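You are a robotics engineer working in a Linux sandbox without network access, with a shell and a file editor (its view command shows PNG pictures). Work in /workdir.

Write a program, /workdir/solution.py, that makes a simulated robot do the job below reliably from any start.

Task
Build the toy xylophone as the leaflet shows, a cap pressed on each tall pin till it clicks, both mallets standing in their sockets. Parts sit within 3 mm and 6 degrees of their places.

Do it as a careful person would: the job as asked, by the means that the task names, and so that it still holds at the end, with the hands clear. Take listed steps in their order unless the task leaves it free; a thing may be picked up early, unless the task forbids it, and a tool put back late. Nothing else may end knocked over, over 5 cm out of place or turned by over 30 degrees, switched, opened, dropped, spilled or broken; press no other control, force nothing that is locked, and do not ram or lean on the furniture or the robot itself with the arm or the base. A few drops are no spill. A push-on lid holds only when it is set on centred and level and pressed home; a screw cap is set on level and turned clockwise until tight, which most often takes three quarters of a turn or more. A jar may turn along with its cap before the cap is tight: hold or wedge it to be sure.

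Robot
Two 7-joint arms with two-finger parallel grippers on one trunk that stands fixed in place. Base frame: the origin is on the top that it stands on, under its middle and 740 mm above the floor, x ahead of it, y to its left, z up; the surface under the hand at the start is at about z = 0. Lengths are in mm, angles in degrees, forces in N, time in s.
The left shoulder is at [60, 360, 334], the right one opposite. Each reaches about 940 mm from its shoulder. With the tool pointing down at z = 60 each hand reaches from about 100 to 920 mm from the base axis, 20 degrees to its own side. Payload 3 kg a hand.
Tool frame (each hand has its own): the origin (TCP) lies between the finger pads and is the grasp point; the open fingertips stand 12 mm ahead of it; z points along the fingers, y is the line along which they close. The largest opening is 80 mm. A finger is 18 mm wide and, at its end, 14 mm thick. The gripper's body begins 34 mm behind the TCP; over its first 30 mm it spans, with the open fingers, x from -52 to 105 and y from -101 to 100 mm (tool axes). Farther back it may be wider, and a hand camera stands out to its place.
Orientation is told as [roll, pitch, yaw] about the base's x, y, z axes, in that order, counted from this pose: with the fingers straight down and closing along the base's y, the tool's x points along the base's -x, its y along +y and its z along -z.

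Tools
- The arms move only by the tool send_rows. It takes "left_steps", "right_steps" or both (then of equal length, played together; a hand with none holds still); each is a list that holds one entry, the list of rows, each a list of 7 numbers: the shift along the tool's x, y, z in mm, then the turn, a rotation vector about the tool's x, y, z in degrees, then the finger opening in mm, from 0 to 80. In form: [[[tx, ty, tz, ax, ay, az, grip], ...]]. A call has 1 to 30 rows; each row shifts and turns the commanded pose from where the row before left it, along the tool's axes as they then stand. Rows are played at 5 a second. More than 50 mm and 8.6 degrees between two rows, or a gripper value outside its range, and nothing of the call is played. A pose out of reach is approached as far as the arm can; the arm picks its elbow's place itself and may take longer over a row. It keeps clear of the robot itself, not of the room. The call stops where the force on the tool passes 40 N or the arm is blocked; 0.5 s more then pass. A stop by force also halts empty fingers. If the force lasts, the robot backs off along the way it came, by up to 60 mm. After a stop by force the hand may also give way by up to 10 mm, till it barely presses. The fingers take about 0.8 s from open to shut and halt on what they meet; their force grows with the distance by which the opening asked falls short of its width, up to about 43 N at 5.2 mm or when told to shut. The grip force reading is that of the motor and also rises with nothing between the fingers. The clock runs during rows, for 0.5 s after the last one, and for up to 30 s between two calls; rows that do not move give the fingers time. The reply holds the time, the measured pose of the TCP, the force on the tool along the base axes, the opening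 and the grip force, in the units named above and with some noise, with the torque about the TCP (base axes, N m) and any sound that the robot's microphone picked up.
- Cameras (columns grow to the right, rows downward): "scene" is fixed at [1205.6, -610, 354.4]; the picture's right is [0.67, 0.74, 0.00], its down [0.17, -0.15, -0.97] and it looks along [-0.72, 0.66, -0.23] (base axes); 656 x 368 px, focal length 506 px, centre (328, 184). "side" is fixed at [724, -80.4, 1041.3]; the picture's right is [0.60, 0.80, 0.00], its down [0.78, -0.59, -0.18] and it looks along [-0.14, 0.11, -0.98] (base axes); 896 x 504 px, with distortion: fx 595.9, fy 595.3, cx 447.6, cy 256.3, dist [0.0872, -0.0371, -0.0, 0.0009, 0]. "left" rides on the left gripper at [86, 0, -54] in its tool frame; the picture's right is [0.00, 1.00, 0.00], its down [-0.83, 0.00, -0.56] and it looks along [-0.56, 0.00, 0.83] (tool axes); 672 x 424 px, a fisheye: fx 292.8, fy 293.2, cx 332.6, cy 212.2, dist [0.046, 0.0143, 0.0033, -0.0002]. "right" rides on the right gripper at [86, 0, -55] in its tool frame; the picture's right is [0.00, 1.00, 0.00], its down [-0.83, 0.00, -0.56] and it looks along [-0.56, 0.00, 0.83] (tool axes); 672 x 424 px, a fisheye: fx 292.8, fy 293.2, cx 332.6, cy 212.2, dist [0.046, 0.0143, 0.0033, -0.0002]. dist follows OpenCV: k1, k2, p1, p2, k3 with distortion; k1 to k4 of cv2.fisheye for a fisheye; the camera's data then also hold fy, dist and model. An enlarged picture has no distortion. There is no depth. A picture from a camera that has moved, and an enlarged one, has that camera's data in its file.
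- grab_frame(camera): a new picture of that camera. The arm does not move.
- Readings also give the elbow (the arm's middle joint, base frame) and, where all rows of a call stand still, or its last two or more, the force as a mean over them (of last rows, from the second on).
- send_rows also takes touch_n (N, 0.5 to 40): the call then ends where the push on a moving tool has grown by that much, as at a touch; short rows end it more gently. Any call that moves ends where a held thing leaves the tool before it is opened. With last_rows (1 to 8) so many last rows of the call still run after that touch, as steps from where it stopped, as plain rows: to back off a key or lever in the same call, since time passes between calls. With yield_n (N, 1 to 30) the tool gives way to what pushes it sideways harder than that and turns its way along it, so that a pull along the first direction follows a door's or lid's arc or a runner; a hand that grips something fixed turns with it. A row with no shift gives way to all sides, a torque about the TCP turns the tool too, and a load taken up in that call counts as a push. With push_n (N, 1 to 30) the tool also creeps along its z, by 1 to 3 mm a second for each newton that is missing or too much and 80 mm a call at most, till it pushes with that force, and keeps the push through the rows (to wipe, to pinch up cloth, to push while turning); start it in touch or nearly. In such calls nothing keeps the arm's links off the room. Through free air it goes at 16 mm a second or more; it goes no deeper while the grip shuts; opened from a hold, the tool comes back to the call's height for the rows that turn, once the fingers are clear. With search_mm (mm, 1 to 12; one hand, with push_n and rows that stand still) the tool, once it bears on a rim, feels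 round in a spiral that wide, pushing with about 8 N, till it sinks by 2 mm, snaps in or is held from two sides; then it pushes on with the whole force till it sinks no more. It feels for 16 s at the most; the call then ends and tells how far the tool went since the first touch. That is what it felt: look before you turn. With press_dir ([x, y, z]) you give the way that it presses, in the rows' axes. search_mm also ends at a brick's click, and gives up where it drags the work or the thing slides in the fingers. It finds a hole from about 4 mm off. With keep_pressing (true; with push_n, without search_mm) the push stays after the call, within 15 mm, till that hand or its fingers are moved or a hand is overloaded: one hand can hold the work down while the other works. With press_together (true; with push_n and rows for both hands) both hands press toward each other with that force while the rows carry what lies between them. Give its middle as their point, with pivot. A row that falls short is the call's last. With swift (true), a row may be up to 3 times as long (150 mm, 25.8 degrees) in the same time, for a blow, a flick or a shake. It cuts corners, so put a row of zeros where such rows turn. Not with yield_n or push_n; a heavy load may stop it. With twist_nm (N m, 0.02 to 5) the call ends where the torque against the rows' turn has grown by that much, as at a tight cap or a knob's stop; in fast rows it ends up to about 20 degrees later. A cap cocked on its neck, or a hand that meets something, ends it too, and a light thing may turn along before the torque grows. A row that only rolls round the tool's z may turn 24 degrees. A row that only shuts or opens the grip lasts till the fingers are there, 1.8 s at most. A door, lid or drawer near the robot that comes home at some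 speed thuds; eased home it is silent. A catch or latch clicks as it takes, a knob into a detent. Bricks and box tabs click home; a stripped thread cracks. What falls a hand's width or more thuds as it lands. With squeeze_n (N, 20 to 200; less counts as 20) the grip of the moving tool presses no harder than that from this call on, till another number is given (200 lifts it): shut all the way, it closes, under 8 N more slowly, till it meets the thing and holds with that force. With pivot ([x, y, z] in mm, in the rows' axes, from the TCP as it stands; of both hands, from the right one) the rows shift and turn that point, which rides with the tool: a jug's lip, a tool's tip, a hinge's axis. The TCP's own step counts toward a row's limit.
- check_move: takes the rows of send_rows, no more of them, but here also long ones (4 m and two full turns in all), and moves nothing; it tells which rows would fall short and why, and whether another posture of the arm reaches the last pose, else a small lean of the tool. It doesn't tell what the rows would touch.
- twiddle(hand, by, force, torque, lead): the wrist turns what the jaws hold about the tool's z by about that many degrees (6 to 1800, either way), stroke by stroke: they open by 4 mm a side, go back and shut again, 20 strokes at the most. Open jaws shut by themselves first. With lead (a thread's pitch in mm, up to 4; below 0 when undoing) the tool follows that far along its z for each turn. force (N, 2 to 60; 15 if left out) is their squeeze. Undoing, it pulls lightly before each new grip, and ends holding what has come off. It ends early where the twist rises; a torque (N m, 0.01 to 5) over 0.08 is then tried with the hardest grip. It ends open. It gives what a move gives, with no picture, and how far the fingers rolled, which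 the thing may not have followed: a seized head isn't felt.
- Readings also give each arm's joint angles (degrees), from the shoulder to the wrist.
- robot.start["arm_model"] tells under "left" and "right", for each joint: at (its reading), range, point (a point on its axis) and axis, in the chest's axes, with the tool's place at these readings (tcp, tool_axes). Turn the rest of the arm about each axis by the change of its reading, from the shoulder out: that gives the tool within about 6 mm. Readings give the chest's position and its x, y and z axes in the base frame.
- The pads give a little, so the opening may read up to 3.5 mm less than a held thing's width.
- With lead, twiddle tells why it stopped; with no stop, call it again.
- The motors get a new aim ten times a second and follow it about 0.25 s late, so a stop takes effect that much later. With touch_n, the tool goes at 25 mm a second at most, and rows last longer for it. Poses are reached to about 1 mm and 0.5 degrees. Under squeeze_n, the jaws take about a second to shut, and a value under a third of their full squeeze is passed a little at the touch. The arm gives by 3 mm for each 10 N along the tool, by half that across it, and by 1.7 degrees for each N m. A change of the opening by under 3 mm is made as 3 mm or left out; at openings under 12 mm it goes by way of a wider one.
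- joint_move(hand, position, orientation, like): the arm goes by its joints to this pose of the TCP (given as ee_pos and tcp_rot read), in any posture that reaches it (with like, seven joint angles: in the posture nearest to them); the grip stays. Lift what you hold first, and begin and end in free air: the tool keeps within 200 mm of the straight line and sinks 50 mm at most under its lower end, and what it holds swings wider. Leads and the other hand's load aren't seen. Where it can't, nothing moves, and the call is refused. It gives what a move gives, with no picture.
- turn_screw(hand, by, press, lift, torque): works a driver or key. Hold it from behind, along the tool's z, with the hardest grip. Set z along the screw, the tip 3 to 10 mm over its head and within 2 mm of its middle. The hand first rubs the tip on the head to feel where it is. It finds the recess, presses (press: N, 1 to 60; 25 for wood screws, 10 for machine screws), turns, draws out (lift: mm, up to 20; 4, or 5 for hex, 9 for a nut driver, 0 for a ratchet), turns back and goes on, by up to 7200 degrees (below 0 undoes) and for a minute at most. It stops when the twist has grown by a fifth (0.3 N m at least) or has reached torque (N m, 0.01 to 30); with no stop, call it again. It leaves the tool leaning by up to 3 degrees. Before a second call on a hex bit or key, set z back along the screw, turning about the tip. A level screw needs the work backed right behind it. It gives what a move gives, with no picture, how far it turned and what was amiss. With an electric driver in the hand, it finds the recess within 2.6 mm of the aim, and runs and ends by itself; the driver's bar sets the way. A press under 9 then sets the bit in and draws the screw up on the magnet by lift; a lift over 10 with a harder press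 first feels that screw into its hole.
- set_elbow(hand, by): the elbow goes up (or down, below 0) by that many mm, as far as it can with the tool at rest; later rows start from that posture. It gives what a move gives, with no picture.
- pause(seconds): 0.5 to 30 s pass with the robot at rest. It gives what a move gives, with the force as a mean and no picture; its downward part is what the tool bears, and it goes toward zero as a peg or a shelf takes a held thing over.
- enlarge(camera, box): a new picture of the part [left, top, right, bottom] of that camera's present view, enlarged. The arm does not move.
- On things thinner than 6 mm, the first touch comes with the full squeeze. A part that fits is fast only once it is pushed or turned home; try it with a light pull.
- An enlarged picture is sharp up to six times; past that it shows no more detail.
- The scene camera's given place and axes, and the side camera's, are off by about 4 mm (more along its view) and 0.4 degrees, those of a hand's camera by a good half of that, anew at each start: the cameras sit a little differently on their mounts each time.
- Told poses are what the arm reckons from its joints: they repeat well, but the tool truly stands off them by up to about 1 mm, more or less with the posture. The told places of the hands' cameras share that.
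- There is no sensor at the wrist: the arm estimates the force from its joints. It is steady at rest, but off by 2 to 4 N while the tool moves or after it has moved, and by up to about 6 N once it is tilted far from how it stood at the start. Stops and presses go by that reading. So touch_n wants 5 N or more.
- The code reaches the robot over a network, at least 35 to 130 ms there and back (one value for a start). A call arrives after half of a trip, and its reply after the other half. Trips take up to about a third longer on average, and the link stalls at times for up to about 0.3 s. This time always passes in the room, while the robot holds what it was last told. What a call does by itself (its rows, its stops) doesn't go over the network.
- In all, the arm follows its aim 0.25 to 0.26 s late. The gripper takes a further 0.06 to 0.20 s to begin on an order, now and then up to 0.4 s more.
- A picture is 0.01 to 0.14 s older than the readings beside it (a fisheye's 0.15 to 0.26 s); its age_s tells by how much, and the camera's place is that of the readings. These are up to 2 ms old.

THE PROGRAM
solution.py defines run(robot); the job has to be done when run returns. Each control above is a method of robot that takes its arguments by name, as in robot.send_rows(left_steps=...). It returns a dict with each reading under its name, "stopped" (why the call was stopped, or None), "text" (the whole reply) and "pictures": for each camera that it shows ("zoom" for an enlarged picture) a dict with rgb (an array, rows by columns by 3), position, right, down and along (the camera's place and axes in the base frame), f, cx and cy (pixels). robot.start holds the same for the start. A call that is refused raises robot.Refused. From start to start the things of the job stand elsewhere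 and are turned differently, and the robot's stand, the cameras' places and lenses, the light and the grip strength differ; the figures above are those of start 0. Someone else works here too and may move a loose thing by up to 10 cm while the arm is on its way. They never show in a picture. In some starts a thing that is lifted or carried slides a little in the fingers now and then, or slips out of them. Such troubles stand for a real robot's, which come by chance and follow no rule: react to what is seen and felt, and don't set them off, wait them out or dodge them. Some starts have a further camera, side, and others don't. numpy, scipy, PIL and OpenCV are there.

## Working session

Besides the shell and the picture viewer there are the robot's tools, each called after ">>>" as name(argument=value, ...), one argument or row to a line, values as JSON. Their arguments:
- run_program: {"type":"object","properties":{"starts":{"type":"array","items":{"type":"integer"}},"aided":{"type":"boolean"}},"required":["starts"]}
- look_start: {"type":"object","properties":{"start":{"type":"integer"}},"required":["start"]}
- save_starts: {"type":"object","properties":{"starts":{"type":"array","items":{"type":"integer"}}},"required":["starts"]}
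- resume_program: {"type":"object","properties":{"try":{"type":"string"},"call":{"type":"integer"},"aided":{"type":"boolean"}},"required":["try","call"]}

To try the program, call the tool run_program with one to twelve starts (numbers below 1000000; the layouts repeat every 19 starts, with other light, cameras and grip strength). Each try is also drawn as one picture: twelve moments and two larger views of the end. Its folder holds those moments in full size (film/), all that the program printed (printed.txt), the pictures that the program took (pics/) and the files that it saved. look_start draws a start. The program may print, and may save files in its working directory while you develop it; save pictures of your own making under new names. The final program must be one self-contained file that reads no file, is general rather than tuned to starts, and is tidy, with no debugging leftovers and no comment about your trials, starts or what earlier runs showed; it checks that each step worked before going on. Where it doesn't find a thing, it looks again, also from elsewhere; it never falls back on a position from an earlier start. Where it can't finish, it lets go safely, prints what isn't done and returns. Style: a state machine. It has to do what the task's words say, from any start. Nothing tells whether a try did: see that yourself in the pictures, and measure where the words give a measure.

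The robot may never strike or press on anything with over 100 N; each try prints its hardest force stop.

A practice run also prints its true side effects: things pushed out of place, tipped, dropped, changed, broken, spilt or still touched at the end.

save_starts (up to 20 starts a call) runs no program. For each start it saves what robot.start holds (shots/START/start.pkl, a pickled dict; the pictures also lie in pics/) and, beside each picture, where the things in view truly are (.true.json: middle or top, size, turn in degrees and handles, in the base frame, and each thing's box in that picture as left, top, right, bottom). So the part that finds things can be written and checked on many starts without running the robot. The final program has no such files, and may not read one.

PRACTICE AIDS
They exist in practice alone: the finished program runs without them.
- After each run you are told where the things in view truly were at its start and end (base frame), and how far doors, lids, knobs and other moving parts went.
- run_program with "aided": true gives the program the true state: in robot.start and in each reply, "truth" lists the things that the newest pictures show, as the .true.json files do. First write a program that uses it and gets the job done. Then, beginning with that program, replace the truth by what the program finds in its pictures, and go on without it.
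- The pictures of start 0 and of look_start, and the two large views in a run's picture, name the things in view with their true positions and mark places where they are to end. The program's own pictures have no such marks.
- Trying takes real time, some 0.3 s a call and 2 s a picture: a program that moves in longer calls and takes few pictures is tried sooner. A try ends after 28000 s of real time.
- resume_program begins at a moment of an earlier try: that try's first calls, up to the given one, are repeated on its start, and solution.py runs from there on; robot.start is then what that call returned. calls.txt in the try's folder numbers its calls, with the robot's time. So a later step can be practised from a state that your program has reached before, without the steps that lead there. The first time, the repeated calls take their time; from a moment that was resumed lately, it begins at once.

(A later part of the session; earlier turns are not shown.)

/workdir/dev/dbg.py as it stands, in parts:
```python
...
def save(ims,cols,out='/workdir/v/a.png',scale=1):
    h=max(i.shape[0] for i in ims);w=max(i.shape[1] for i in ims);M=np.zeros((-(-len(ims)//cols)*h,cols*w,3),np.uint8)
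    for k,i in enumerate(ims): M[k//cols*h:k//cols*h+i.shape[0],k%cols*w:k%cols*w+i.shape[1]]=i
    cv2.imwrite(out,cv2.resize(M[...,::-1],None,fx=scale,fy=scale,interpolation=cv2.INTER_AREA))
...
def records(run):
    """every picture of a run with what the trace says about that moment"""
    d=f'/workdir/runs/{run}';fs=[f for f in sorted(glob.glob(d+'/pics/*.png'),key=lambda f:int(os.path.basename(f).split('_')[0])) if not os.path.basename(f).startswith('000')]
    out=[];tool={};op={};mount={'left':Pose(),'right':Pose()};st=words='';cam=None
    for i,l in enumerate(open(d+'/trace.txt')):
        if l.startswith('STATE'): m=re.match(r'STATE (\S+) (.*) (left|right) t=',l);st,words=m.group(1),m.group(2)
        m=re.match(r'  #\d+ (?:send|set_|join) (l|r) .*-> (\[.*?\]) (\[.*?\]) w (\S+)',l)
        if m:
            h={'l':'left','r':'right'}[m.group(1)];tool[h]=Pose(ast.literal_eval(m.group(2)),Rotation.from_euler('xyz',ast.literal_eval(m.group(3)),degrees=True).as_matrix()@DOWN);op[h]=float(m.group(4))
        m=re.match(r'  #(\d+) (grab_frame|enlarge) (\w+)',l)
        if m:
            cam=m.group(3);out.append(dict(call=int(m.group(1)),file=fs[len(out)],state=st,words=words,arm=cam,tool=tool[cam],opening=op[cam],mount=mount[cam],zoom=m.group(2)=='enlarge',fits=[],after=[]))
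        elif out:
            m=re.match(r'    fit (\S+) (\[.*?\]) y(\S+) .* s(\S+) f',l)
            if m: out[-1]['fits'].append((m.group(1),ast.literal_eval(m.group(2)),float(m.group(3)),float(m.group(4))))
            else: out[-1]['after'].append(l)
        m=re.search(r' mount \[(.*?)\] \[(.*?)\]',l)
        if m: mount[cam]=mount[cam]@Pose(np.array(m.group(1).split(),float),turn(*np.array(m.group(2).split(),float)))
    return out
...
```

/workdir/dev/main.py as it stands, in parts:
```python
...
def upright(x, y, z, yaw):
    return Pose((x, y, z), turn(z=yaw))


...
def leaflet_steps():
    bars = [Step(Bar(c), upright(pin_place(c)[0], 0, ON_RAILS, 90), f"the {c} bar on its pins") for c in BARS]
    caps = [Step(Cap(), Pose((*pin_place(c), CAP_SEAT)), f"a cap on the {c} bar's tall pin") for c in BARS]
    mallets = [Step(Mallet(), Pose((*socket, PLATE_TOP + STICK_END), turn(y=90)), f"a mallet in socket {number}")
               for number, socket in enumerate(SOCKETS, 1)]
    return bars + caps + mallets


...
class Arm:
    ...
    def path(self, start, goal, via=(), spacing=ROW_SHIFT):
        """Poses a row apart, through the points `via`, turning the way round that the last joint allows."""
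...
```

>>> run_program(
  starts=[190,193,197,198,200,201,203,204,205,206,207,208],
)

```text
start 190: the program ran to its end; ended at 925 s after 773 calls; force stops 1, the hardest at 40 N; side effects: none; picture: runs/037_start190/film.png
truly, at the start (base frame, mm): xylophone frame middle [539.0, -184.0, 26.0], turned -153.0 degrees; red xylophone bar middle [450.0, 190.0, 5.0], turned -90.0 degrees; orange xylophone bar middle [450.0, 150.0, 5.0], turned -90.0 degrees; yellow xylophone bar middle [460.0, 110.0, 5.0], turned -90.0 degrees; green xylophone bar middle [460.0, 70.0, 5.0], turned -90.0 degrees; teal xylophone bar middle [618.0, 283.0, 5.0], turned -88.0 degrees; blue xylophone bar middle [605.0, 230.0, 5.0], turned -90.0 degrees; purple xylophone bar middle [605.0, 190.0, 5.0], turned -90.0 degrees; pink xylophone bar middle [585.0, 150.0, 5.0], turned -90.0 degrees; xylophone mallet middle [451.0, 230.0, 10.0], turned -90.0 degrees; xylophone mallet middle [437.0, 289.0, 10.0], turned -96.0 degrees; pin cap middle [650.0, 65.0, 8.0], turned -160.0 degrees; pin cap middle [665.0, -2.0, 8.0], turned -17.0 degrees; pin cap middle [575.0, -5.0, 8.0], turned -44.0 degrees; pin cap middle [561.0, 76.0, 8.0], turned -152.0 degrees; pin cap middle [600.0, 51.0, 8.0], turned 104.0 degrees
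truly, at the end (base frame, mm): xylophone frame middle [537.0, -184.0, 26.0], turned -153.0 degrees; red xylophone bar middle [652.0, -125.0, 35.0], turned 27.0 degrees; orange xylophone bar middle [619.0, -142.0, 35.0], turned -153.0 degrees; yellow xylophone bar middle [587.0, -159.0, 35.0], turned -154.0 degrees; green xylophone bar middle [554.0, -175.0, 35.0], turned -154.0 degrees; teal xylophone bar middle [521.0, -192.0, 35.0], turned -153.0 degrees; blue xylophone bar middle [488.0, -210.0, 35.0], turned -154.0 degrees; purple xylophone bar middle [455.0, -226.0, 35.0], turned -153.0 degrees; pink xylophone bar middle [422.0, -243.0, 35.0], turned -153.0 degrees; xylophone mallet middle [494.0, -287.0, 86.0], turned 12.0 degrees; xylophone mallet middle [454.0, -308.0, 86.0], turned 12.0 degrees; pin cap middle [435.0, -269.0, 49.0], turned -160.0 degrees; pin cap middle [638.0, -177.0, 49.0], turned -41.0 degrees; pin cap middle [604.0, -192.0, 49.0], turned -71.0 degrees; pin cap middle [502.0, -238.0, 49.0], turned -162.0 degrees; pin cap middle [570.0, -208.0, 49.0], turned 84.0 degrees
Trouble: the blue bar is no longer in the left hand
Trouble: the cap does not lie between the fingers as it should

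start 193: the program ran to its end; ended at 1023 s after 866 calls; force stops 0; side effects: none; picture: runs/037_start193/film.png
truly, at the start (base frame, mm): xylophone frame middle [466.0, -35.0, 26.0], turned -4.0 degrees; red xylophone bar middle [149.0, 134.0, 5.0], turned -45.0 degrees; orange xylophone bar middle [177.0, 106.0, 5.0], turned -45.0 degrees; yellow xylophone bar middle [212.0, 85.0, 5.0], turned -45.0 degrees; green xylophone bar middle [240.0, 57.0, 5.0], turned -45.0 degrees; teal xylophone bar middle [185.0, 318.0, 5.0], turned -53.0 degrees; blue xylophone bar middle [238.0, 295.0, 5.0], turned -44.0 degrees; purple xylophone bar middle [258.0, 244.0, 5.0], turned -45.0 degrees; pink xylophone bar middle [272.0, 201.0, 5.0], turned -45.0 degrees; xylophone mallet middle [121.0, 163.0, 10.0], turned -45.0 degrees; xylophone mallet middle [56.0, 180.0, 10.0], turned -57.0 degrees; pin cap middle [352.0, 242.0, 8.0], turned -49.0 degrees; pin cap middle [329.0, 120.0, 8.0], turned 141.0 degrees; pin cap middle [384.0, 214.0, 8.0], turned -38.0 degrees; pin cap middle [288.0, 145.0, 8.0], turned 125.0 degrees; pin cap middle [355.0, 169.0, 8.0], turned -61.0 degrees
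truly, at the end (base frame, mm): xylophone frame middle [465.0, -36.0, 26.0], turned -4.0 degrees; red xylophone bar middle [336.0, -27.0, 35.0], turned -4.0 degrees; orange xylophone bar middle [372.0, -30.0, 35.0], turned -4.0 degrees; yellow xylophone bar middle [409.0, -33.0, 35.0], turned -4.0 degrees; green xylophone bar middle [447.0, -35.0, 35.0], turned -4.0 degrees; teal xylophone bar middle [484.0, -38.0, 35.0], turned 176.0 degrees; blue xylophone bar middle [521.0, -39.0, 35.0], turned -4.0 degrees; purple xylophone bar middle [557.0, -43.0, 35.0], turned -4.0 degrees; pink xylophone bar middle [594.0, -45.0, 35.0], turned -3.0 degrees; xylophone mallet middle [555.0, 30.0, 86.0], turned 146.0 degrees; xylophone mallet middle [599.0, 27.0, 86.0], turned 130.0 degrees; pin cap middle [559.0, -12.0, 49.0], turned -81.0 degrees; pin cap middle [339.0, 14.0, 49.0], turned 138.0 degrees; pin cap middle [449.0, 1.0, 49.0], turned -56.0 degrees; pin cap middle [375.0, 9.0, 49.0], turned 105.0 degrees; pin cap middle [412.0, 5.0, 49.0], turned -67.0 degrees
Trouble: the teal bar does not lie between the fingers as it should
Trouble: the mallet is not where it was

start 197: the program ran to its end; ended at 1022 s after 847 calls; force stops 0; side effects: none; picture: runs/037_start197/film.png
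truly, at the start (base frame, mm): xylophone frame middle [457.0, -69.0, 26.0], turned 134.0 degrees; red xylophone bar middle [149.0, 134.0, 5.0], turned -45.0 degrees; orange xylophone bar middle [177.0, 106.0, 5.0], turned -45.0 degrees; yellow xylophone bar middle [212.0, 85.0, 5.0], turned -45.0 degrees; green xylophone bar middle [247.0, 34.0, 5.0], turned -32.0 degrees; teal xylophone bar middle [207.0, 333.0, 5.0], turned -41.0 degrees; blue xylophone bar middle [262.0, 312.0, 5.0], turned -50.0 degrees; purple xylophone bar middle [258.0, 244.0, 5.0], turned -45.0 degrees; pink xylophone bar middle [272.0, 201.0, 5.0], turned -45.0 degrees; xylophone mallet middle [121.0, 163.0, 10.0], turned -45.0 degrees; xylophone mallet middle [68.0, 196.0, 10.0], turned -49.0 degrees; pin cap middle [390.0, 218.0, 8.0], turned 108.0 degrees; pin cap middle [370.0, 129.0, 8.0], turned 167.0 degrees; pin cap middle [335.0, 152.0, 8.0], turned -59.0 degrees; pin cap middle [347.0, 195.0, 8.0], turned -180.0 degrees; pin cap middle [419.0, 143.0, 8.0], turned 146.0 degrees
truly, at the end (base frame, mm): xylophone frame middle [456.0, -70.0, 26.0], turned 134.0 degrees; red xylophone bar middle [546.0, -163.0, 35.0], turned -46.0 degrees; orange xylophone bar middle [521.0, -136.0, 35.0], turned -46.0 degrees; yellow xylophone bar middle [495.0, -110.0, 35.0], turned -46.0 degrees; green xylophone bar middle [468.0, -83.0, 35.0], turned -46.0 degrees; teal xylophone bar middle [443.0, -58.0, 35.0], turned -46.0 degrees; blue xylophone bar middle [418.0, -30.0, 35.0], turned -46.0 degrees; purple xylophone bar middle [391.0, -4.0, 35.0], turned -47.0 degrees; pink xylophone bar middle [366.0, 23.0, 35.0], turned -46.0 degrees; xylophone mallet middle [345.0, -59.0, 86.0],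 turned 134.0 degrees; xylophone mallet middle [313.0, -27.0, 86.0], turned 119.0 degrees; pin cap middle [370.0, -25.0, 49.0], turned 96.0 degrees; pin cap middle [516.0, -192.0, 49.0], turned 127.0 degrees; pin cap middle [443.0, -108.0, 49.0], turned -89.0 degrees; pin cap middle [419.0, -80.0, 49.0], turned 156.0 degrees; pin cap middle [492.0, -164.0, 49.0], turned 113.0 degrees
Trouble: the green bar does not lie between the fingers as it should

start 198: the program ran to its end; ended at 951 s after 785 calls; force stops 0; side effects: none; picture: runs/037_start198/film.png
truly, at the start (base frame, mm): xylophone frame middle [499.0, -52.0, 26.0], turned 138.0 degrees; red xylophone bar middle [149.0, 134.0, 5.0], turned -45.0 degrees; orange xylophone bar middle [177.0, 106.0, 5.0], turned -45.0 degrees; yellow xylophone bar middle [214.0, 88.0, 5.0], turned -46.0 degrees; green xylophone bar middle [233.0, 37.0, 5.0], turned -41.0 degrees; teal xylophone bar middle [313.0, 313.0, 5.0], turned 48.0 degrees; blue xylophone bar middle [230.0, 272.0, 5.0], turned -45.0 degrees; purple xylophone bar middle [258.0, 244.0, 5.0], turned -45.0 degrees; pink xylophone bar middle [292.0, 208.0, 5.0], turned -46.0 degrees; xylophone mallet middle [121.0, 163.0, 10.0], turned -45.0 degrees; xylophone mallet middle [69.0, 189.0, 10.0], turned -44.0 degrees; pin cap middle [409.0, 126.0, 8.0], turned 29.0 degrees; pin cap middle [410.0, 188.0, 8.0], turned 137.0 degrees; pin cap middle [339.0, 110.0, 8.0], turned 84.0 degrees; pin cap middle [444.0, 160.0, 8.0], turned -159.0 degrees; pin cap middle [378.0, 210.0, 8.0], turned 145.0 degrees
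truly, at the end (base frame, mm): xylophone frame middle [499.0, -52.0, 26.0], turned 138.0 degrees; red xylophone bar middle [594.0, -138.0, 35.0], turned -42.0 degrees; orange xylophone bar middle [568.0, -113.0, 35.0], turned -42.0 degrees; yellow xylophone bar middle [540.0, -89.0, 35.0], turned -42.0 degrees; green xylophone bar middle [512.0, -64.0, 35.0], turned -42.0 degrees; teal xylophone bar middle [485.0, -39.0, 35.0], turned -43.0 degrees; blue xylophone bar middle [458.0, -14.0, 35.0], turned -42.0 degrees; purple xylophone bar middle [431.0, 10.0, 35.0], turned -43.0 degrees; pink xylophone bar middle [403.0, 35.0, 35.0], turned -42.0 degrees; xylophone mallet middle [388.0, -48.0, 86.0], turned 138.0 degrees; xylophone mallet middle [354.0, -18.0, 86.0], turned 122.0 degrees; pin cap middle [567.0, -169.0, 49.0], turned -2.0 degrees; pin cap middle [515.0, -116.0, 49.0], turned 112.0 degrees; pin cap middle [462.0, -64.0, 49.0], turned 24.0 degrees; pin cap middle [541.0, -143.0, 49.0], turned 159.0 degrees; pin cap middle [410.0, -12.0, 49.0], turned 132.0 degrees

start 200: the program ran to its end; ended at 886 s after 740 calls; force stops 0; side effects: none; picture: runs/037_start200/film.png
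truly, at the start (base frame, mm): xylophone frame middle [542.0, -98.0, 26.0], turned 90.0 degrees; red xylophone bar middle [450.0, 240.0, 5.0], turned -90.0 degrees; orange xylophone bar middle [450.0, 200.0, 5.0], turned -90.0 degrees; yellow xylophone bar middle [460.0, 160.0, 5.0], turned -90.0 degrees; green xylophone bar middle [458.0, 107.0, 5.0], turned -83.0 degrees; teal xylophone bar middle [625.0, 340.0, 5.0], turned -97.0 degrees; blue xylophone bar middle [645.0, 286.0, 5.0], turned -89.0 degrees; purple xylophone bar middle [605.0, 240.0, 5.0], turned -90.0 degrees; pink xylophone bar middle [585.0, 200.0, 5.0], turned -90.0 degrees; xylophone mallet middle [451.0, 280.0, 10.0], turned -90.0 degrees; xylophone mallet middle [437.0, 333.0, 10.0], turned -86.0 degrees; pin cap middle [666.0, 118.0, 8.0], turned 171.0 degrees; pin cap middle [555.0, 170.0, 8.0], turned -90.0 degrees; pin cap middle [619.0, 112.0, 8.0], turned -82.0 degrees; pin cap middle [625.0, 170.0, 8.0], turned -90.0 degrees; pin cap middle [556.0, 125.0, 8.0], turned -104.0 degrees
truly, at the end (base frame, mm): xylophone frame middle [542.0, -96.0, 26.0], turned 90.0 degrees; red xylophone bar middle [541.0, -226.0, 35.0], turned -90.0 degrees; orange xylophone bar middle [542.0, -189.0, 35.0], turned -90.0 degrees; yellow xylophone bar middle [542.0, -151.0, 35.0], turned -90.0 degrees; green xylophone bar middle [541.0, -115.0, 35.0], turned -90.0 degrees; teal xylophone bar middle [542.0, -77.0, 35.0], turned -90.0 degrees; blue xylophone bar middle [542.0, -41.0, 35.0], turned -90.0 degrees; purple xylophone bar middle [542.0, -3.0, 35.0], turned -90.0 degrees; pink xylophone bar middle [541.0, 33.0, 35.0], turned -90.0 degrees; xylophone mallet middle [470.0, -12.0, 86.0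], turned 44.0 degrees; xylophone mallet middle [470.0, 34.0, 86.0], turned 45.0 degrees; pin cap middle [505.0, -152.0, 49.0], turned 112.0 degrees; pin cap middle [511.0, -4.0, 49.0], turned -105.0 degrees; pin cap middle [500.0, -226.0, 49.0], turned -112.0 degrees; pin cap middle [512.0, 33.0, 49.0], turned -104.0 degrees; pin cap middle [510.0, -41.0, 49.0], turned -125.0 degrees

start 201: the program ran to its end; ended at 867 s after 735 calls; force stops 0; side effects: none; picture: runs/037_start201/film.png
truly, at the start (base frame, mm): xylophone frame middle [531.0, -202.0, 26.0], turned 10.0 degrees; red xylophone bar middle [450.0, 140.0, 5.0], turned -90.0 degrees; orange xylophone bar middle [450.0, 100.0, 5.0], turned -90.0 degrees; yellow xylophone bar middle [460.0, 60.0, 5.0], turned -90.0 degrees; green xylophone bar middle [454.0, 15.0, 5.0], turned -90.0 degrees; teal xylophone bar middle [657.0, 220.0, 5.0], turned -90.0 degrees; blue xylophone bar middle [605.0, 180.0, 5.0], turned -90.0 degrees; purple xylophone bar middle [605.0, 140.0, 5.0], turned -90.0 degrees; pink xylophone bar middle [585.0, 100.0, 5.0], turned -90.0 degrees; xylophone mallet middle [451.0, 180.0, 10.0], turned -90.0 degrees; xylophone mallet middle [487.0, 240.0, 10.0], turned -94.0 degrees; pin cap middle [654.0, -13.0, 8.0], turned -87.0 degrees; pin cap middle [645.0, 34.0, 8.0], turned -153.0 degrees; pin cap middle [559.0, 38.0, 8.0], turned -68.0 degrees; pin cap middle [603.0, 60.0, 8.0], turned -96.0 degrees; pin cap middle [677.0, 92.0, 8.0], turned -58.0 degrees
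truly, at the end (base frame, mm): xylophone frame middle [530.0, -202.0, 26.0], turned 10.0 degrees; red xylophone bar middle [403.0, -224.0, 35.0], turned -170.0 degrees; orange xylophone bar middle [439.0, -218.0, 35.0], turned -170.0 degrees; yellow xylophone bar middle [475.0, -211.0, 35.0], turned -170.0 degrees; green xylophone bar middle [512.0, -205.0, 35.0], turned -170.0 degrees; teal xylophone bar middle [549.0, -198.0, 35.0], turned 10.0 degrees; blue xylophone bar middle [585.0, -192.0, 35.0], turned -169.0 degrees; purple xylophone bar middle [622.0, -185.0, 35.0], turned 10.0 degrees; pink xylophone bar middle [658.0, -179.0, 35.0], turned -170.0 degrees; xylophone mallet middle [601.0, -116.0, 86.0], turned 130.0 degrees; xylophone mallet middle [646.0, -108.0, 86.0], turned 13.0 degrees; pin cap middle [506.0, -170.0, 49.0], turned -101.0 degrees; pin cap middle [579.0, -161.0, 49.0], turned -161.0 degrees; pin cap middle [432.0, -180.0, 49.0], turned -117.0 degrees; pin cap middle [543.0, -165.0, 49.0], turned -109.0 degrees; pin cap middle [653.0, -150.0, 49.0], turned -74.0 degrees
Trouble: the mallet is no longer in the left hand

start 203: the program ran to its end; ended at 819 s after 694 calls; force stops 0; side effects: none; picture: runs/037_start203/film.png
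truly, at the start (base frame, mm): xylophone frame middle [551.0, -40.0, 26.0], turned 9.0 degrees; red xylophone bar middle [450.0, 240.0, 5.0], turned -90.0 degrees; orange xylophone bar middle [450.0, 200.0, 5.0], turned -90.0 degrees; yellow xylophone bar middle [460.0, 160.0, 5.0], turned -90.0 degrees; green xylophone bar middle [460.0, 120.0, 5.0], turned -90.0 degrees; teal xylophone bar middle [610.0, 334.0, 5.0], turned -105.0 degrees; blue xylophone bar middle [605.0, 280.0, 5.0], turned -90.0 degrees; purple xylophone bar middle [605.0, 240.0, 5.0], turned -90.0 degrees; pink xylophone bar middle [585.0, 200.0, 5.0], turned -90.0 degrees; xylophone mallet middle [451.0, 280.0, 10.0], turned -90.0 degrees; xylophone mallet middle [448.0, 339.0, 10.0], turned -94.0 degrees; pin cap middle [675.0, 170.0, 8.0], turned -90.0 degrees; pin cap middle [591.0, 155.0, 8.0], turned 31.0 degrees; pin cap middle [637.0, 137.0, 8.0], turned -59.0 degrees; pin cap middle [596.0, 115.0, 8.0], turned -105.0 degrees; pin cap middle [675.0, 210.0, 8.0], turned -90.0 degrees
truly, at the end (base frame, mm): xylophone frame middle [550.0, -39.0, 26.0], turned 10.0 degrees; red xylophone bar middle [423.0, -61.0, 35.0], turned -170.0 degrees; orange xylophone bar middle [458.0, -54.0, 35.0], turned -170.0 degrees; yellow xylophone bar middle [495.0, -48.0, 35.0], turned -170.0 degrees; green xylophone bar middle [531.0, -42.0, 35.0], turned -170.0 degrees; teal xylophone bar middle [568.0, -35.0, 35.0], turned -171.0 degrees; blue xylophone bar middle [605.0, -29.0, 35.0], turned -170.0 degrees; purple xylophone bar middle [641.0, -23.0, 35.0], turned -170.0 degrees; pink xylophone bar middle [677.0, -17.0, 35.0], turned -171.0 degrees; xylophone mallet middle [621.0, 47.0,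 86.0], turned 40.0 degrees; xylophone mallet middle [666.0, 54.0, 86.0], turned -36.0 degrees; pin cap middle [636.0, 7.0, 49.0], turned -112.0 degrees; pin cap middle [526.0, -7.0, 49.0], turned 12.0 degrees; pin cap middle [562.0, -2.0, 49.0], turned -65.0 degrees; pin cap middle [415.0, -20.0, 49.0], turned -122.0 degrees; pin cap middle [673.0, 12.0, 49.0], turned -111.0 degrees
Trouble: the cap does not lie between the fingers as it should

start 204: the program ran to its end; ended at 1030 s after 869 calls; force stops 0; side effects: none; picture: runs/037_start204/film.png
truly, at the start (base frame, mm): xylophone frame middle [535.0, -109.0, 26.0], turned 94.0 degrees; red xylophone bar middle [450.0, 240.0, 5.0], turned -90.0 degrees; orange xylophone bar middle [450.0, 200.0, 5.0], turned -90.0 degrees; yellow xylophone bar middle [460.0, 160.0, 5.0], turned -90.0 degrees; green xylophone bar middle [427.0, 88.0, 5.0], turned -88.0 degrees; teal xylophone bar middle [616.0, 342.0, 5.0], turned -81.0 degrees; blue xylophone bar middle [607.0, 290.0, 5.0], turned -90.0 degrees; purple xylophone bar middle [605.0, 240.0, 5.0], turned -90.0 degrees; pink xylophone bar middle [585.0, 200.0, 5.0], turned -90.0 degrees; xylophone mallet middle [451.0, 280.0, 10.0], turned -90.0 degrees; xylophone mallet middle [461.0, 339.0, 10.0], turned -95.0 degrees; pin cap middle [575.0, 136.0, 8.0], turned -39.0 degrees; pin cap middle [555.0, 170.0, 8.0], turned -90.0 degrees; pin cap middle [614.0, 124.0, 8.0], turned 2.0 degrees; pin cap middle [604.0, 83.0, 8.0], turned 148.0 degrees; pin cap middle [675.0, 210.0, 8.0], turned -90.0 degrees
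truly, at the end (base frame, mm): xylophone frame middle [535.0, -109.0, 26.0], turned 94.0 degrees; red xylophone bar middle [543.0, -239.0, 35.0], turned -86.0 degrees; orange xylophone bar middle [541.0, -202.0, 35.0], turned -86.0 degrees; yellow xylophone bar middle [538.0, -165.0, 35.0], turned 94.0 degrees; green xylophone bar middle [536.0, -128.0, 35.0], turned -86.0 degrees; teal xylophone bar middle [533.0, -91.0, 35.0], turned -87.0 degrees; blue xylophone bar middle [530.0, -54.0, 35.0], turned -86.0 degrees; purple xylophone bar middle [529.0, -18.0, 35.0], turned -86.0 degrees; pink xylophone bar middle [527.0, 19.0, 35.0], turned -86.0 degrees; xylophone mallet middle [454.0, 16.0, 86.0], turned 53.0 degrees; xylophone mallet middle [458.0, -29.0, 86.0], turned 34.0 degrees; pin cap middle [500.0, -130.0, 49.0], turned -60.0 degrees; pin cap middle [500.0, -93.0, 49.0], turned -98.0 degrees; pin cap middle [499.0, -19.0, 49.0], turned -12.0 degrees; pin cap middle [501.0, -204.0, 49.0], turned 139.0 degrees; pin cap middle [499.0, -56.0, 49.0], turned -117.0 degrees
Trouble: the yellow bar does not lie between the fingers as it should
Trouble: the yellow bar does not lie between the fingers as it should
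Trouble: the mallet is not where it was

start 205: the program ran to its end; ended at 918 s after 762 calls; force stops 0; side effects: none; picture: runs/037_start205/film.png
truly, at the start (base frame, mm): xylophone frame middle [536.0, -234.0, 26.0], turned -6.0 degrees; red xylophone bar middle [450.0, 140.0, 5.0], turned -90.0 degrees; orange xylophone bar middle [450.0, 100.0, 5.0], turned -90.0 degrees; yellow xylophone bar middle [460.0, 60.0, 5.0], turned -90.0 degrees; green xylophone bar middle [453.0, 12.0, 5.0], turned -96.0 degrees; teal xylophone bar middle [641.0, 237.0, 5.0], turned -80.0 degrees; blue xylophone bar middle [612.0, 186.0, 5.0], turned -89.0 degrees; purple xylophone bar middle [605.0, 140.0, 5.0], turned -90.0 degrees; pink xylophone bar middle [585.0, 100.0, 5.0], turned -90.0 degrees; xylophone mallet middle [451.0, 180.0, 10.0], turned -90.0 degrees; xylophone mallet middle [483.0, 238.0, 10.0], turned -85.0 degrees; pin cap middle [670.0, 47.0, 8.0], turned 26.0 degrees; pin cap middle [661.0, 81.0, 8.0], turned -82.0 degrees; pin cap middle [594.0, -22.0, 8.0], turned -104.0 degrees; pin cap middle [553.0, -12.0, 8.0], turned -124.0 degrees; pin cap middle [627.0, 30.0, 8.0], turned -178.0 degrees
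truly, at the end (base frame, mm): xylophone frame middle [536.0, -234.0, 26.0], turned -6.0 degrees; red xylophone bar middle [407.0, -221.0, 35.0], turned 174.0 degrees; orange xylophone bar middle [443.0, -225.0, 35.0], turned 174.0 degrees; yellow xylophone bar middle [480.0, -228.0, 35.0], turned 173.0 degrees; green xylophone bar middle [517.0, -233.0, 35.0], turned -6.0 degrees; teal xylophone bar middle [554.0, -236.0, 35.0], turned 174.0 degrees; blue xylophone bar middle [591.0, -240.0, 35.0], turned -5.0 degrees; purple xylophone bar middle [627.0, -244.0, 35.0], turned 175.0 degrees; pink xylophone bar middle [664.0, -247.0, 35.0], turned 174.0 degrees; xylophone mallet middle [627.0, -171.0, 86.0], turned 9.0 degrees; xylophone mallet middle [672.0, -175.0, 86.0], turned 40.0 degrees; pin cap middle [631.0, -213.0, 49.0], turned 3.0 degrees; pin cap middle [667.0, -218.0, 49.0], turned -103.0 degrees; pin cap middle [521.0, -197.0, 49.0], turned -110.0 degrees; pin cap middle [484.0, -192.0, 49.0], turned -132.0 degrees; pin cap middle [594.0, -208.0, 49.0], turned -170.0 degrees
Trouble: the red bar is not where it was

start 206: the program ran to its end; ended at 974 s after 764 calls; force stops 0; side effects: none; picture: runs/037_start206/film.png
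truly, at the start (base frame, mm): xylophone frame middle [476.0, -55.0, 26.0], turned 133.0 degrees; red xylophone bar middle [149.0, 134.0, 5.0], turned -45.0 degrees; orange xylophone bar middle [177.0, 106.0, 5.0], turned -45.0 degrees; yellow xylophone bar middle [212.0, 85.0, 5.0], turned -45.0 degrees; green xylophone bar middle [249.0, 53.0, 5.0], turned -44.0 degrees; teal xylophone bar middle [216.0, 326.0, 5.0], turned -41.0 degrees; blue xylophone bar middle [230.0, 272.0, 5.0], turned -45.0 degrees; purple xylophone bar middle [258.0, 244.0, 5.0], turned -45.0 degrees; pink xylophone bar middle [272.0, 201.0, 5.0], turned -45.0 degrees; xylophone mallet middle [121.0, 163.0, 10.0], turned -45.0 degrees; xylophone mallet middle [52.0, 157.0, 10.0], turned -48.0 degrees; pin cap middle [325.0, 166.0, 8.0], turned 131.0 degrees; pin cap middle [354.0, 127.0, 8.0], turned -67.0 degrees; pin cap middle [341.0, 261.0, 8.0], turned 116.0 degrees; pin cap middle [370.0, 178.0, 8.0], turned -9.0 degrees; pin cap middle [411.0, 195.0, 8.0], turned 87.0 degrees
truly, at the end (base frame, mm): xylophone frame middle [475.0, -55.0, 26.0], turned 133.0 degrees; red xylophone bar middle [562.0, -150.0, 35.0], turned -47.0 degrees; orange xylophone bar middle [537.0, -123.0, 35.0], turned -47.0 degrees; yellow xylophone bar middle [513.0, -95.0, 35.0], turned -47.0 degrees; green xylophone bar middle [488.0, -68.0, 35.0], turned -47.0 degrees; teal xylophone bar middle [462.0, -41.0, 35.0], turned -47.0 degrees; blue xylophone bar middle [437.0, -14.0, 35.0], turned -47.0 degrees; purple xylophone bar middle [413.0, 13.0, 35.0], turned -47.0 degrees; pink xylophone bar middle [387.0, 41.0, 35.0], turned -48.0 degrees; xylophone mallet middle [334.0, -8.0, 86.0], turned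 133.0 degrees; xylophone mallet middle [364.0, -41.0, 86.0], turned 132.0 degrees; pin cap middle [437.0, -64.0, 49.0], turned 101.0 degrees; pin cap middle [532.0, -178.0, 49.0], turned -96.0 degrees; pin cap middle [390.0, -7.0, 49.0], turned 112.0 degrees; pin cap middle [485.0, -120.0, 49.0], turned -57.0 degrees; pin cap middle [509.0, -149.0, 49.0], turned 35.0 degrees

start 207: the program ran to its end; ended at 933 s after 788 calls; force stops 0; side effects: none; picture: runs/037_start207/film.png
truly, at the start (base frame, mm): xylophone frame middle [525.0, -109.0, 26.0], turned 8.0 degrees; red xylophone bar middle [450.0, 240.0, 5.0], turned -90.0 degrees; orange xylophone bar middle [450.0, 200.0, 5.0], turned -90.0 degrees; yellow xylophone bar middle [460.0, 160.0, 5.0], turned -90.0 degrees; green xylophone bar middle [460.0, 120.0, 5.0], turned -90.0 degrees; teal xylophone bar middle [635.0, 334.0, 5.0], turned -94.0 degrees; blue xylophone bar middle [644.0, 287.0, 5.0], turned -93.0 degrees; purple xylophone bar middle [605.0, 240.0, 5.0], turned -90.0 degrees; pink xylophone bar middle [585.0, 200.0, 5.0], turned -90.0 degrees; xylophone mallet middle [451.0, 280.0, 10.0], turned -90.0 degrees; xylophone mallet middle [461.0, 335.0, 10.0], turned -88.0 degrees; pin cap middle [575.0, 129.0, 8.0], turned -116.0 degrees; pin cap middle [551.0, 170.0, 8.0], turned -87.0 degrees; pin cap middle [658.0, 51.0, 8.0], turned -11.0 degrees; pin cap middle [607.0, 168.0, 8.0], turned -106.0 degrees; pin cap middle [571.0, 81.0, 8.0], turned -27.0 degrees
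truly, at the end (base frame, mm): xylophone frame middle [524.0, -109.0, 26.0], turned 8.0 degrees; red xylophone bar middle [395.0, -129.0, 35.0], turned -172.0 degrees; orange xylophone bar middle [432.0, -123.0, 35.0], turned -171.0 degrees; yellow xylophone bar middle [468.0, -117.0, 35.0], turned -172.0 degrees; green xylophone bar middle [505.0, -111.0, 35.0], turned -172.0 degrees; teal xylophone bar middle [542.0, -106.0, 35.0], turned -172.0 degrees; blue xylophone bar middle [578.0, -101.0, 35.0], turned -172.0 degrees; purple xylophone bar middle [615.0, -96.0, 35.0], turned -171.0 degrees; pink xylophone bar middle [651.0, -90.0, 35.0], turned -171.0 degrees; xylophone mallet middle [597.0, -25.0, 86.0], turned 23.0 degrees; xylophone mallet middle [642.0, -19.0, 86.0], turned 44.0 degrees; pin cap middle [500.0, -76.0, 49.0], turned -137.0 degrees; pin cap middle [537.0, -73.0, 49.0], turned -116.0 degrees; pin cap middle [463.0, -81.0, 49.0], turned -30.0 degrees; pin cap middle [611.0, -66.0, 49.0], turned -127.0 degrees; pin cap middle [426.0, -84.0, 49.0], turned -48.0 degrees
Trouble: the yellow bar is no longer in the left hand
Trouble: the cap is not where it was
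Trouble: the cap does not lie between the fingers as it should

start 208: the program ran to its end; ended at 1078 s after 1146 calls; force stops 1, the hardest at 40 N; side effects: none; picture: runs/037_start208/film.png
truly, at the start (base frame, mm): xylophone frame middle [512.0, -41.0, 26.0], turned -174.0 degrees; red xylophone bar middle [149.0, 134.0, 5.0], turned -45.0 degrees; orange xylophone bar middle [177.0, 106.0, 5.0], turned -45.0 degrees; yellow xylophone bar middle [212.0, 85.0, 5.0], turned -45.0 degrees; green xylophone bar middle [240.0, 57.0, 5.0], turned -45.0 degrees; teal xylophone bar middle [224.0, 348.0, 5.0], turned -44.0 degrees; blue xylophone bar middle [234.0, 287.0, 5.0], turned -47.0 degrees; purple xylophone bar middle [258.0, 244.0, 5.0], turned -45.0 degrees; pink xylophone bar middle [272.0, 201.0, 5.0], turned -45.0 degrees; xylophone mallet middle [121.0, 163.0, 10.0], turned -45.0 degrees; xylophone mallet middle [106.0, 238.0, 10.0], turned -38.0 degrees; pin cap middle [352.0, 147.0, 8.0], turned 105.0 degrees; pin cap middle [417.0, 186.0, 8.0], turned -114.0 degrees; pin cap middle [386.0, 106.0, 8.0], turned 150.0 degrees; pin cap middle [330.0, 252.0, 8.0], turned -57.0 degrees; pin cap middle [301.0, 153.0, 8.0], turned -178.0 degrees
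truly, at the end (base frame, mm): xylophone frame middle [512.0, -40.0, 26.0], turned -174.0 degrees; red xylophone bar middle [641.0, -26.0, 35.0], turned 6.0 degrees; orange xylophone bar middle [604.0, -29.0, 35.0], turned -173.0 degrees; yellow xylophone bar middle [567.0, -34.0, 35.0], turned -174.0 degrees; green xylophone bar middle [531.0, -38.0, 35.0], turned 7.0 degrees; teal xylophone bar middle [494.0, -42.0, 35.0], turned -173.0 degrees; blue xylophone bar middle [457.0, -46.0, 35.0], turned -174.0 degrees; purple xylophone bar middle [420.0, -51.0, 35.0], turned -174.0 degrees; pink xylophone bar middle [383.0, -55.0, 35.0], turned 6.0 degrees; xylophone mallet middle [436.0, -122.0, 86.0], turned 126.0 degrees; xylophone mallet middle [391.0, -127.0, 86.0], turned 142.0 degrees; pin cap middle [461.0, -78.0, 49.0], turned 74.0 degrees; pin cap middle [535.0, -74.0, 49.0], turned -140.0 degrees; pin cap middle [608.0, -69.0, 49.0], turned 96.0 degrees; pin cap middle [387.0, -84.0, 49.0], turned -79.0 degrees; pin cap middle [498.0, -76.0, 49.0], turned 163.0 degrees
Trouble: the purple bar does not lie between the fingers as it should
```

```bash
cd /workdir; md5sum solution.py runs/037_start190/solution.py; head -5 runs/037_start190/calls.txt | cut -c1-250; for s in 190 208; do echo == $s; grep -n -i "force\|stop" runs/037_start$s/calls.txt | grep -vi "changed by as much" | head -8 | cut -c1-300; done; grep -c -i "snap\|click" runs/037_*/calls.txt; grep -h "Not done\|No click" runs/037_*/printed.txt; ls runs/037_start190/pics | tail -6; ls runs/037_start190/film
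```

```text
abd57995afdc1e80243bf006f064d303  solution.py
abd57995afdc1e80243bf006f064d303  runs/037_start190/solution.py
1 1.6 s send_rows
2 3.1 s send_rows
3 3.2 s check_move
4 6.7 s send_rows
5 8.1 s set_elbow
== 190
== 208
runs/037_start190/calls.txt:0
runs/037_start193/calls.txt:0
runs/037_start197/calls.txt:0
runs/037_start198/calls.txt:0
runs/037_start200/calls.txt:0
runs/037_start201/calls.txt:0
runs/037_start203/calls.txt:0
runs/037_start204/calls.txt:0
runs/037_start205/calls.txt:0
runs/037_start206/calls.txt:0
runs/037_start207/calls.txt:0
runs/037_start208/calls.txt:0
820_right.json
820_right.png
821_right.json
821_right.png
824_right.json
824_right.png
00_0s.png
01_43s.png
02_79s.png
03_113s.png
04_159s.png
05_225s.png
06_283s.png
07_397s.png
08_554s.png
09_683s.png
10_797s.png
11_925s.png
```

```bash
cd /workdir/dev; cat > t61.py <<'EOF'
from dbg import *
ims=[]
for d in sorted(glob.glob('/workdir/runs/%s_*'%sys.argv[1])):
    fs=sorted([f for f in glob.glob(d+'/pics/*.png') if 'zoom' not in f],key=lambda f:int(os.path.basename(f).split('_')[0]))
    im=cv2.imread(fs[-1])[...,::-1].copy()
    cv2.putText(im,d.split('/')[-1]+' '+os.path.basename(fs[-1]),(4,18),0,.6,(255,255,0),2);ims.append(im)
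save(ims,3)
EOF
python3 t61.py 037
```

```text
(no output)
```

View /workdir/v/a.png

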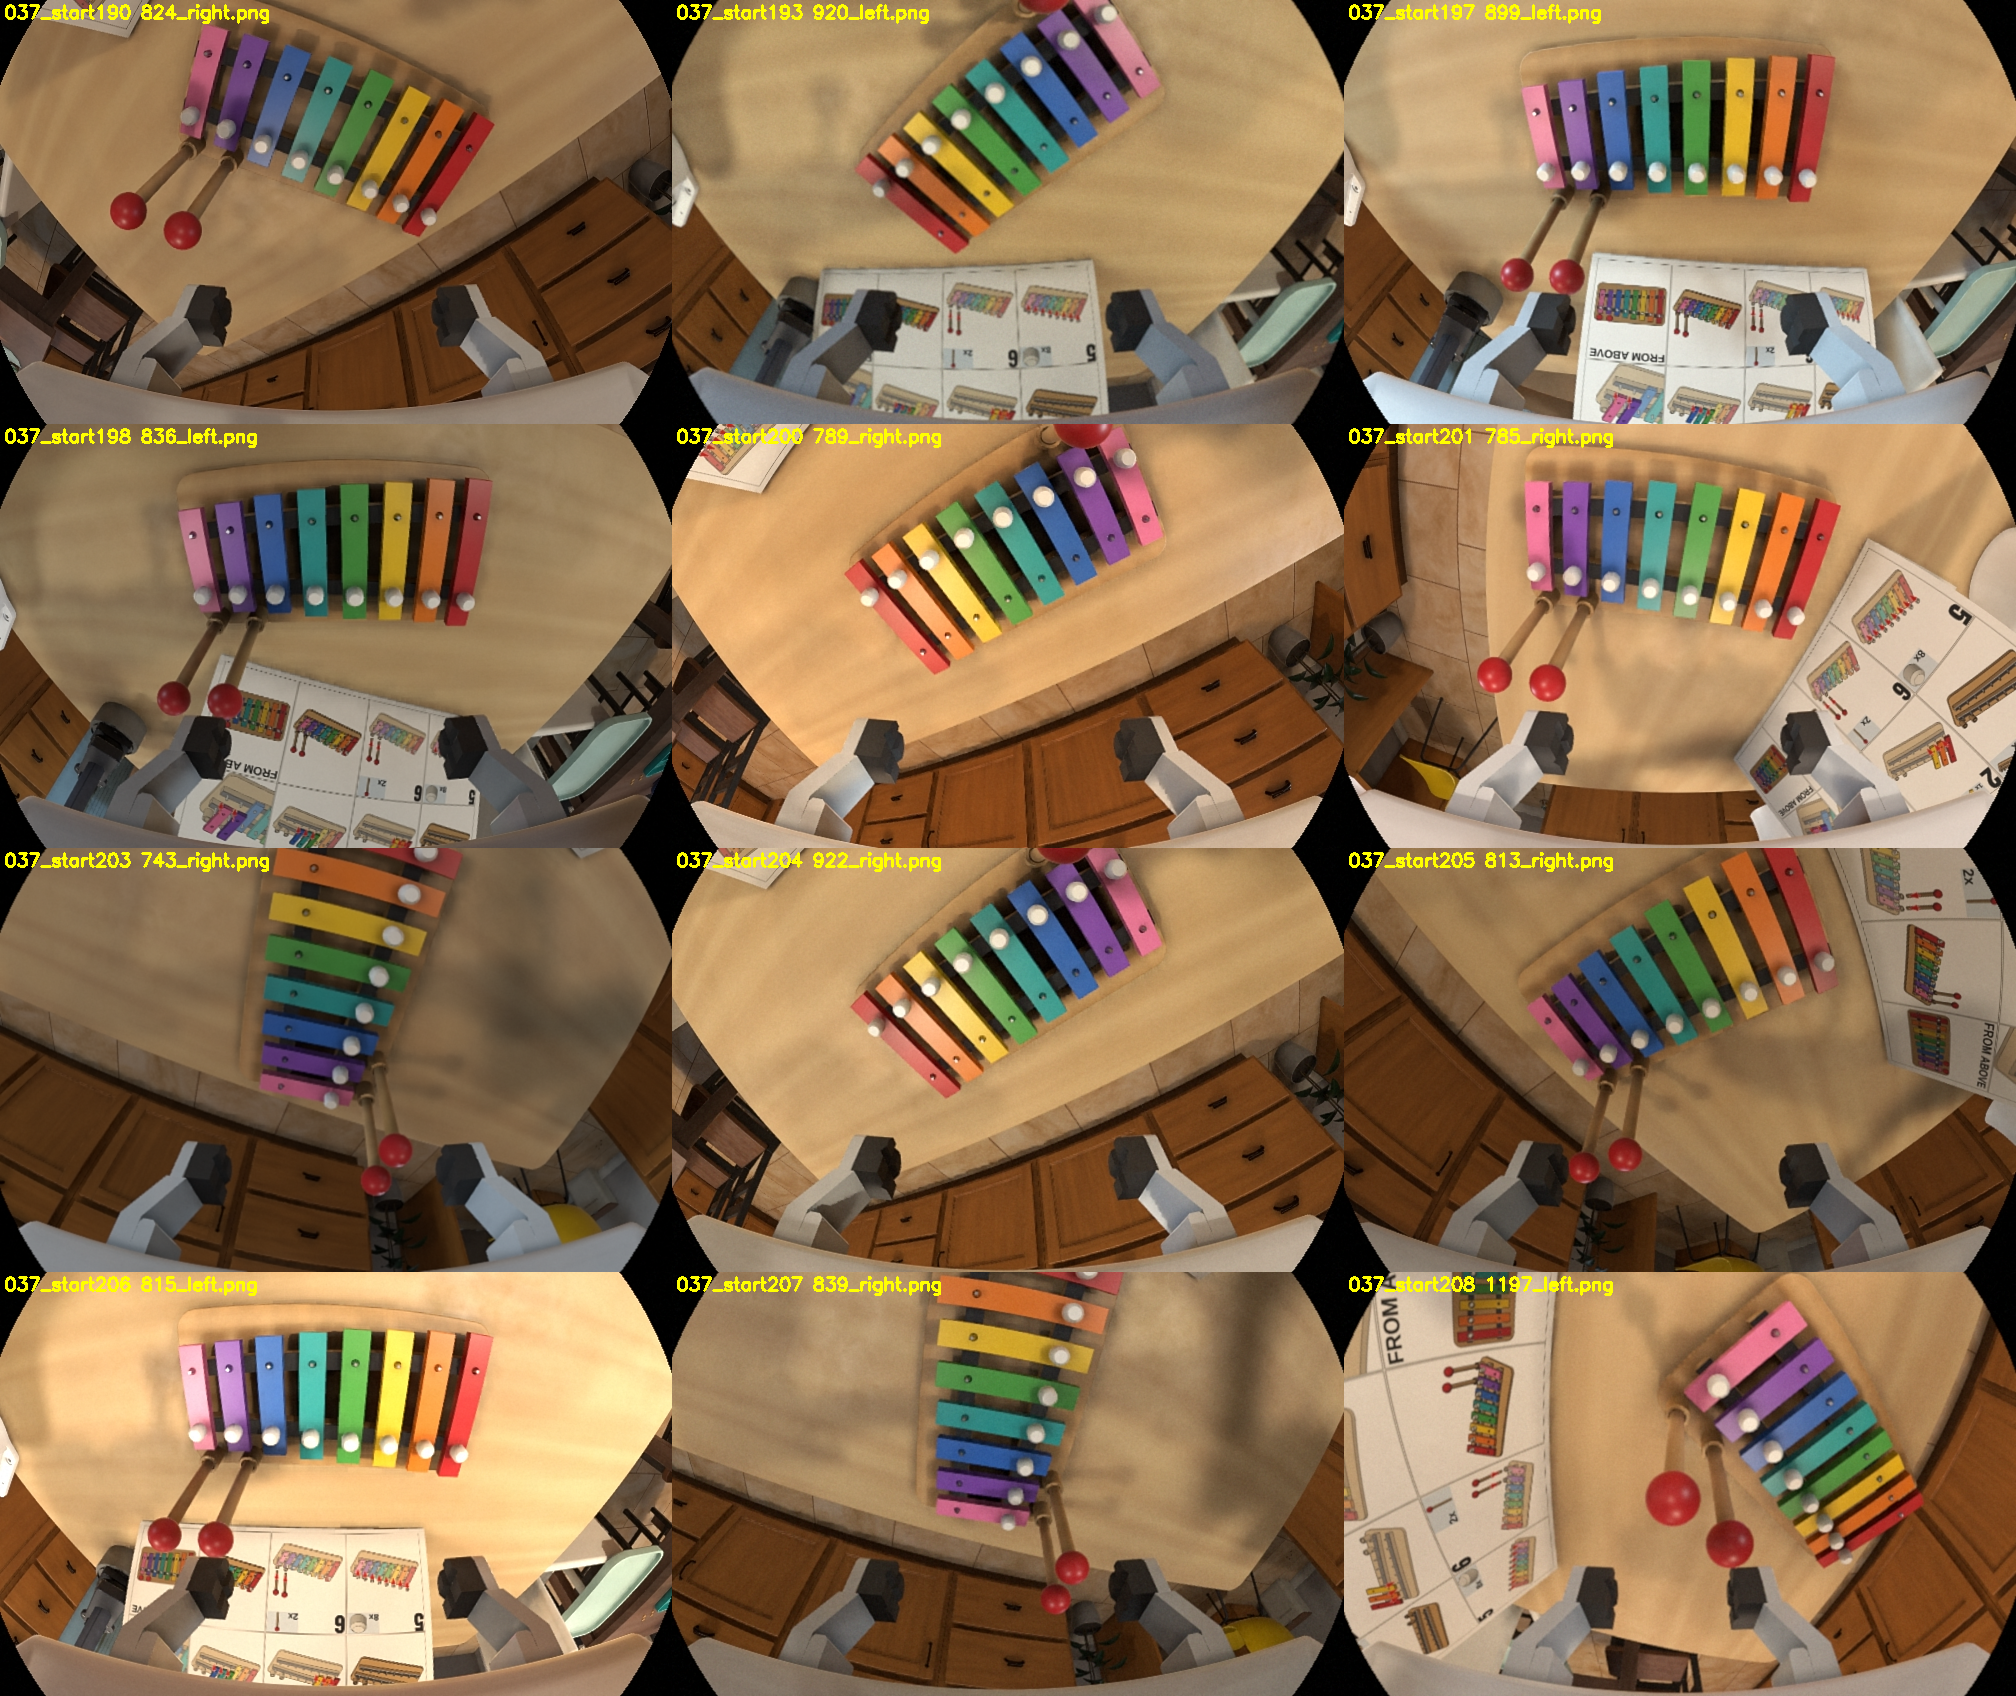

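```bash
cd /workdir/dev; cat > t62.py <<'EOF'
from main import *
# end listings of run 037: frame x y yaw | bars x y yaw | mallets x y | listed caps x y (all heights were 35 / 86 / 49)
T={190:"537 -184 -153|652 -125 27 619 -142 -153 587 -159 -154 554 -175 -154 521 -192 -153 488 -210 -154 455 -226 -153 422 -243 -153|494 -287 454 -308|435 -269 638 -177 604 -192 502 -238 570 -208",
193:"465 -36 -4|336 -27 -4 372 -30 -4 409 -33 -4 447 -35 -4 484 -38 176 521 -39 -4 557 -43 -4 594 -45 -3|555 30 599 27|559 -12 339 14 449 1 375 9 412 5",
197:"456 -70 134|546 -163 -46 521 -136 -46 495 -110 -46 468 -83 -46 443 -58 -46 418 -30 -46 391 -4 -47 366 23 -46|345 -59 313 -27|370 -25 516 -192 443 -108 419 -80 492 -164",
198:"499 -52 138|594 -138 -42 568 -113 -42 540 -89 -42 512 -64 -42 485 -39 -43 458 -14 -42 431 10 -43 403 35 -42|388 -48 354 -18|567 -169 515 -116 462 -64 541 -143 410 -12",
200:"542 -96 90|541 -226 -90 542 -189 -90 542 -151 -90 541 -115 -90 542 -77 -90 542 -41 -90 542 -3 -90 541 33 -90|470 -12 470 34|505 -152 511 -4 500 -226 512 33 510 -41",
201:"530 -202 10|403 -224 -170 439 -218 -170 475 -211 -170 512 -205 -170 549 -198 10 585 -192 -169 622 -185 10 658 -179 -170|601 -116 646 -108|506 -170 579 -161 432 -180 543 -165 653 -150",
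203:"550 -39 10|423 -61 -170 458 -54 -170 495 -48 -170 531 -42 -170 568 -35 -171 605 -29 -170 641 -23 -170 677 -17 -171|621 47 666 54|636 7 526 -7 562 -2 415 -20 673 12",
204:"535 -109 94|543 -239 -86 541 -202 -86 538 -165 94 536 -128 -86 533 -91 -87 530 -54 -86 529 -18 -86 527 19 -86|454 16 458 -29|500 -130 500 -93 499 -19 501 -204 499 -56",
205:"536 -234 -6|407 -221 174 443 -225 174 480 -228 173 517 -233 -6 554 -236 174 591 -240 -5 627 -244 175 664 -247 174|627 -171 672 -175|631 -213 667 -218 521 -197 484 -192 594 -208",
206:"475 -55 133|562 -150 -47 537 -123 -47 513 -95 -47 488 -68 -47 462 -41 -47 437 -14 -47 413 13 -47 387 41 -48|334 -8 364 -41|437 -64 532 -178 390 -7 485 -120 509 -149",
207:"524 -109 8|395 -129 -172 432 -123 -171 468 -117 -172 505 -111 -172 542 -106 -172 578 -101 -172 615 -96 -171 651 -90 -171|597 -25 642 -19|500 -76 537 -73 463 -81 611 -66 426 -84",
208:"512 -40 -174|641 -26 6 604 -29 -173 567 -34 -174 531 -38 7 494 -42 -173 457 -46 -174 420 -51 -174 383 -55 6|436 -122 391 -127|461 -78 535 -74 608 -69 387 -84 498 -76"}
for s,t in T.items():
    f,b,m,c=[np.array(x.split(),float) for x in t.split('|')];F=upright(f[0],f[1],0,f[2]);S=np.array([F(x.seat.p)[:2] for x in leaflet_steps()]);b=b.reshape(-1,3)
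    near=lambda P,Q:np.linalg.norm(P.reshape(-1,1,2)-Q,axis=2).min(1).max()
    print(s,'bars %.1f mm %.0f deg'%(np.linalg.norm(b[:,:2]-S[:8],axis=1).max(),abs((b[:,2]-f[2]+90)%180-90).max()),'caps %.1f'%near(c,S[8:16]),'mallets %.1f'%near(m,S[16:]))
EOF
python3 t62.py; python3 - <<'EOF'
import re,glob
for d in sorted(glob.glob('/workdir/runs/037_*')):
    C=[l.split() for l in open(d+'/calls.txt')];s=''.join({'send_rows':'s','check_move':'c','grab_frame':'g','enlarge':'z','set_elbow':'e'}.get(c[3],'?') for c in C)
    one=[m.start()+1 for m in re.finditer(r'(?<=g)cse?s{8,12}(?=g)',s)]
    two=[(m.start()+1,m.end()) for m in re.finditer(r'(?<=g)cse?s{8,12}gcse?s{8,12}(?=g)',s)]
    print(d[-3:],'fingertip pushes',len(one),'repeated',two)
EOF
```

```text
190 bars 0.9 mm 1 deg caps 0.9 mallets 0.7
193 bars 1.1 mm 1 deg caps 0.6 mallets 0.7
197 bars 1.3 mm 1 deg caps 0.6 mallets 0.8
198 bars 1.4 mm 1 deg caps 1.0 mallets 0.9
200 bars 1.1 mm 0 deg caps 1.0 mallets 1.0
201 bars 1.3 mm 1 deg caps 0.9 mallets 0.6
203 bars 1.4 mm 1 deg caps 0.8 mallets 0.8
204 bars 1.6 mm 1 deg caps 1.5 mallets 1.0
205 bars 1.2 mm 1 deg caps 0.9 mallets 1.1
206 bars 1.4 mm 1 deg caps 1.2 mallets 1.3
207 bars 2.1 mm 1 deg caps 1.3 mallets 1.3
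208 bars 1.5 mm 1 deg caps 1.5 mallets 1.8
190 fingertip pushes 1 repeated []
193 fingertip pushes 3 repeated []
197 fingertip pushes 2 repeated []
198 fingertip pushes 5 repeated []
200 fingertip pushes 3 repeated []
201 fingertip pushes 3 repeated []
203 fingertip pushes 2 repeated []
204 fingertip pushes 5 repeated []
205 fingertip pushes 3 repeated []
206 fingertip pushes 3 repeated []
207 fingertip pushes 5 repeated []
208 fingertip pushes 6 repeated []
```

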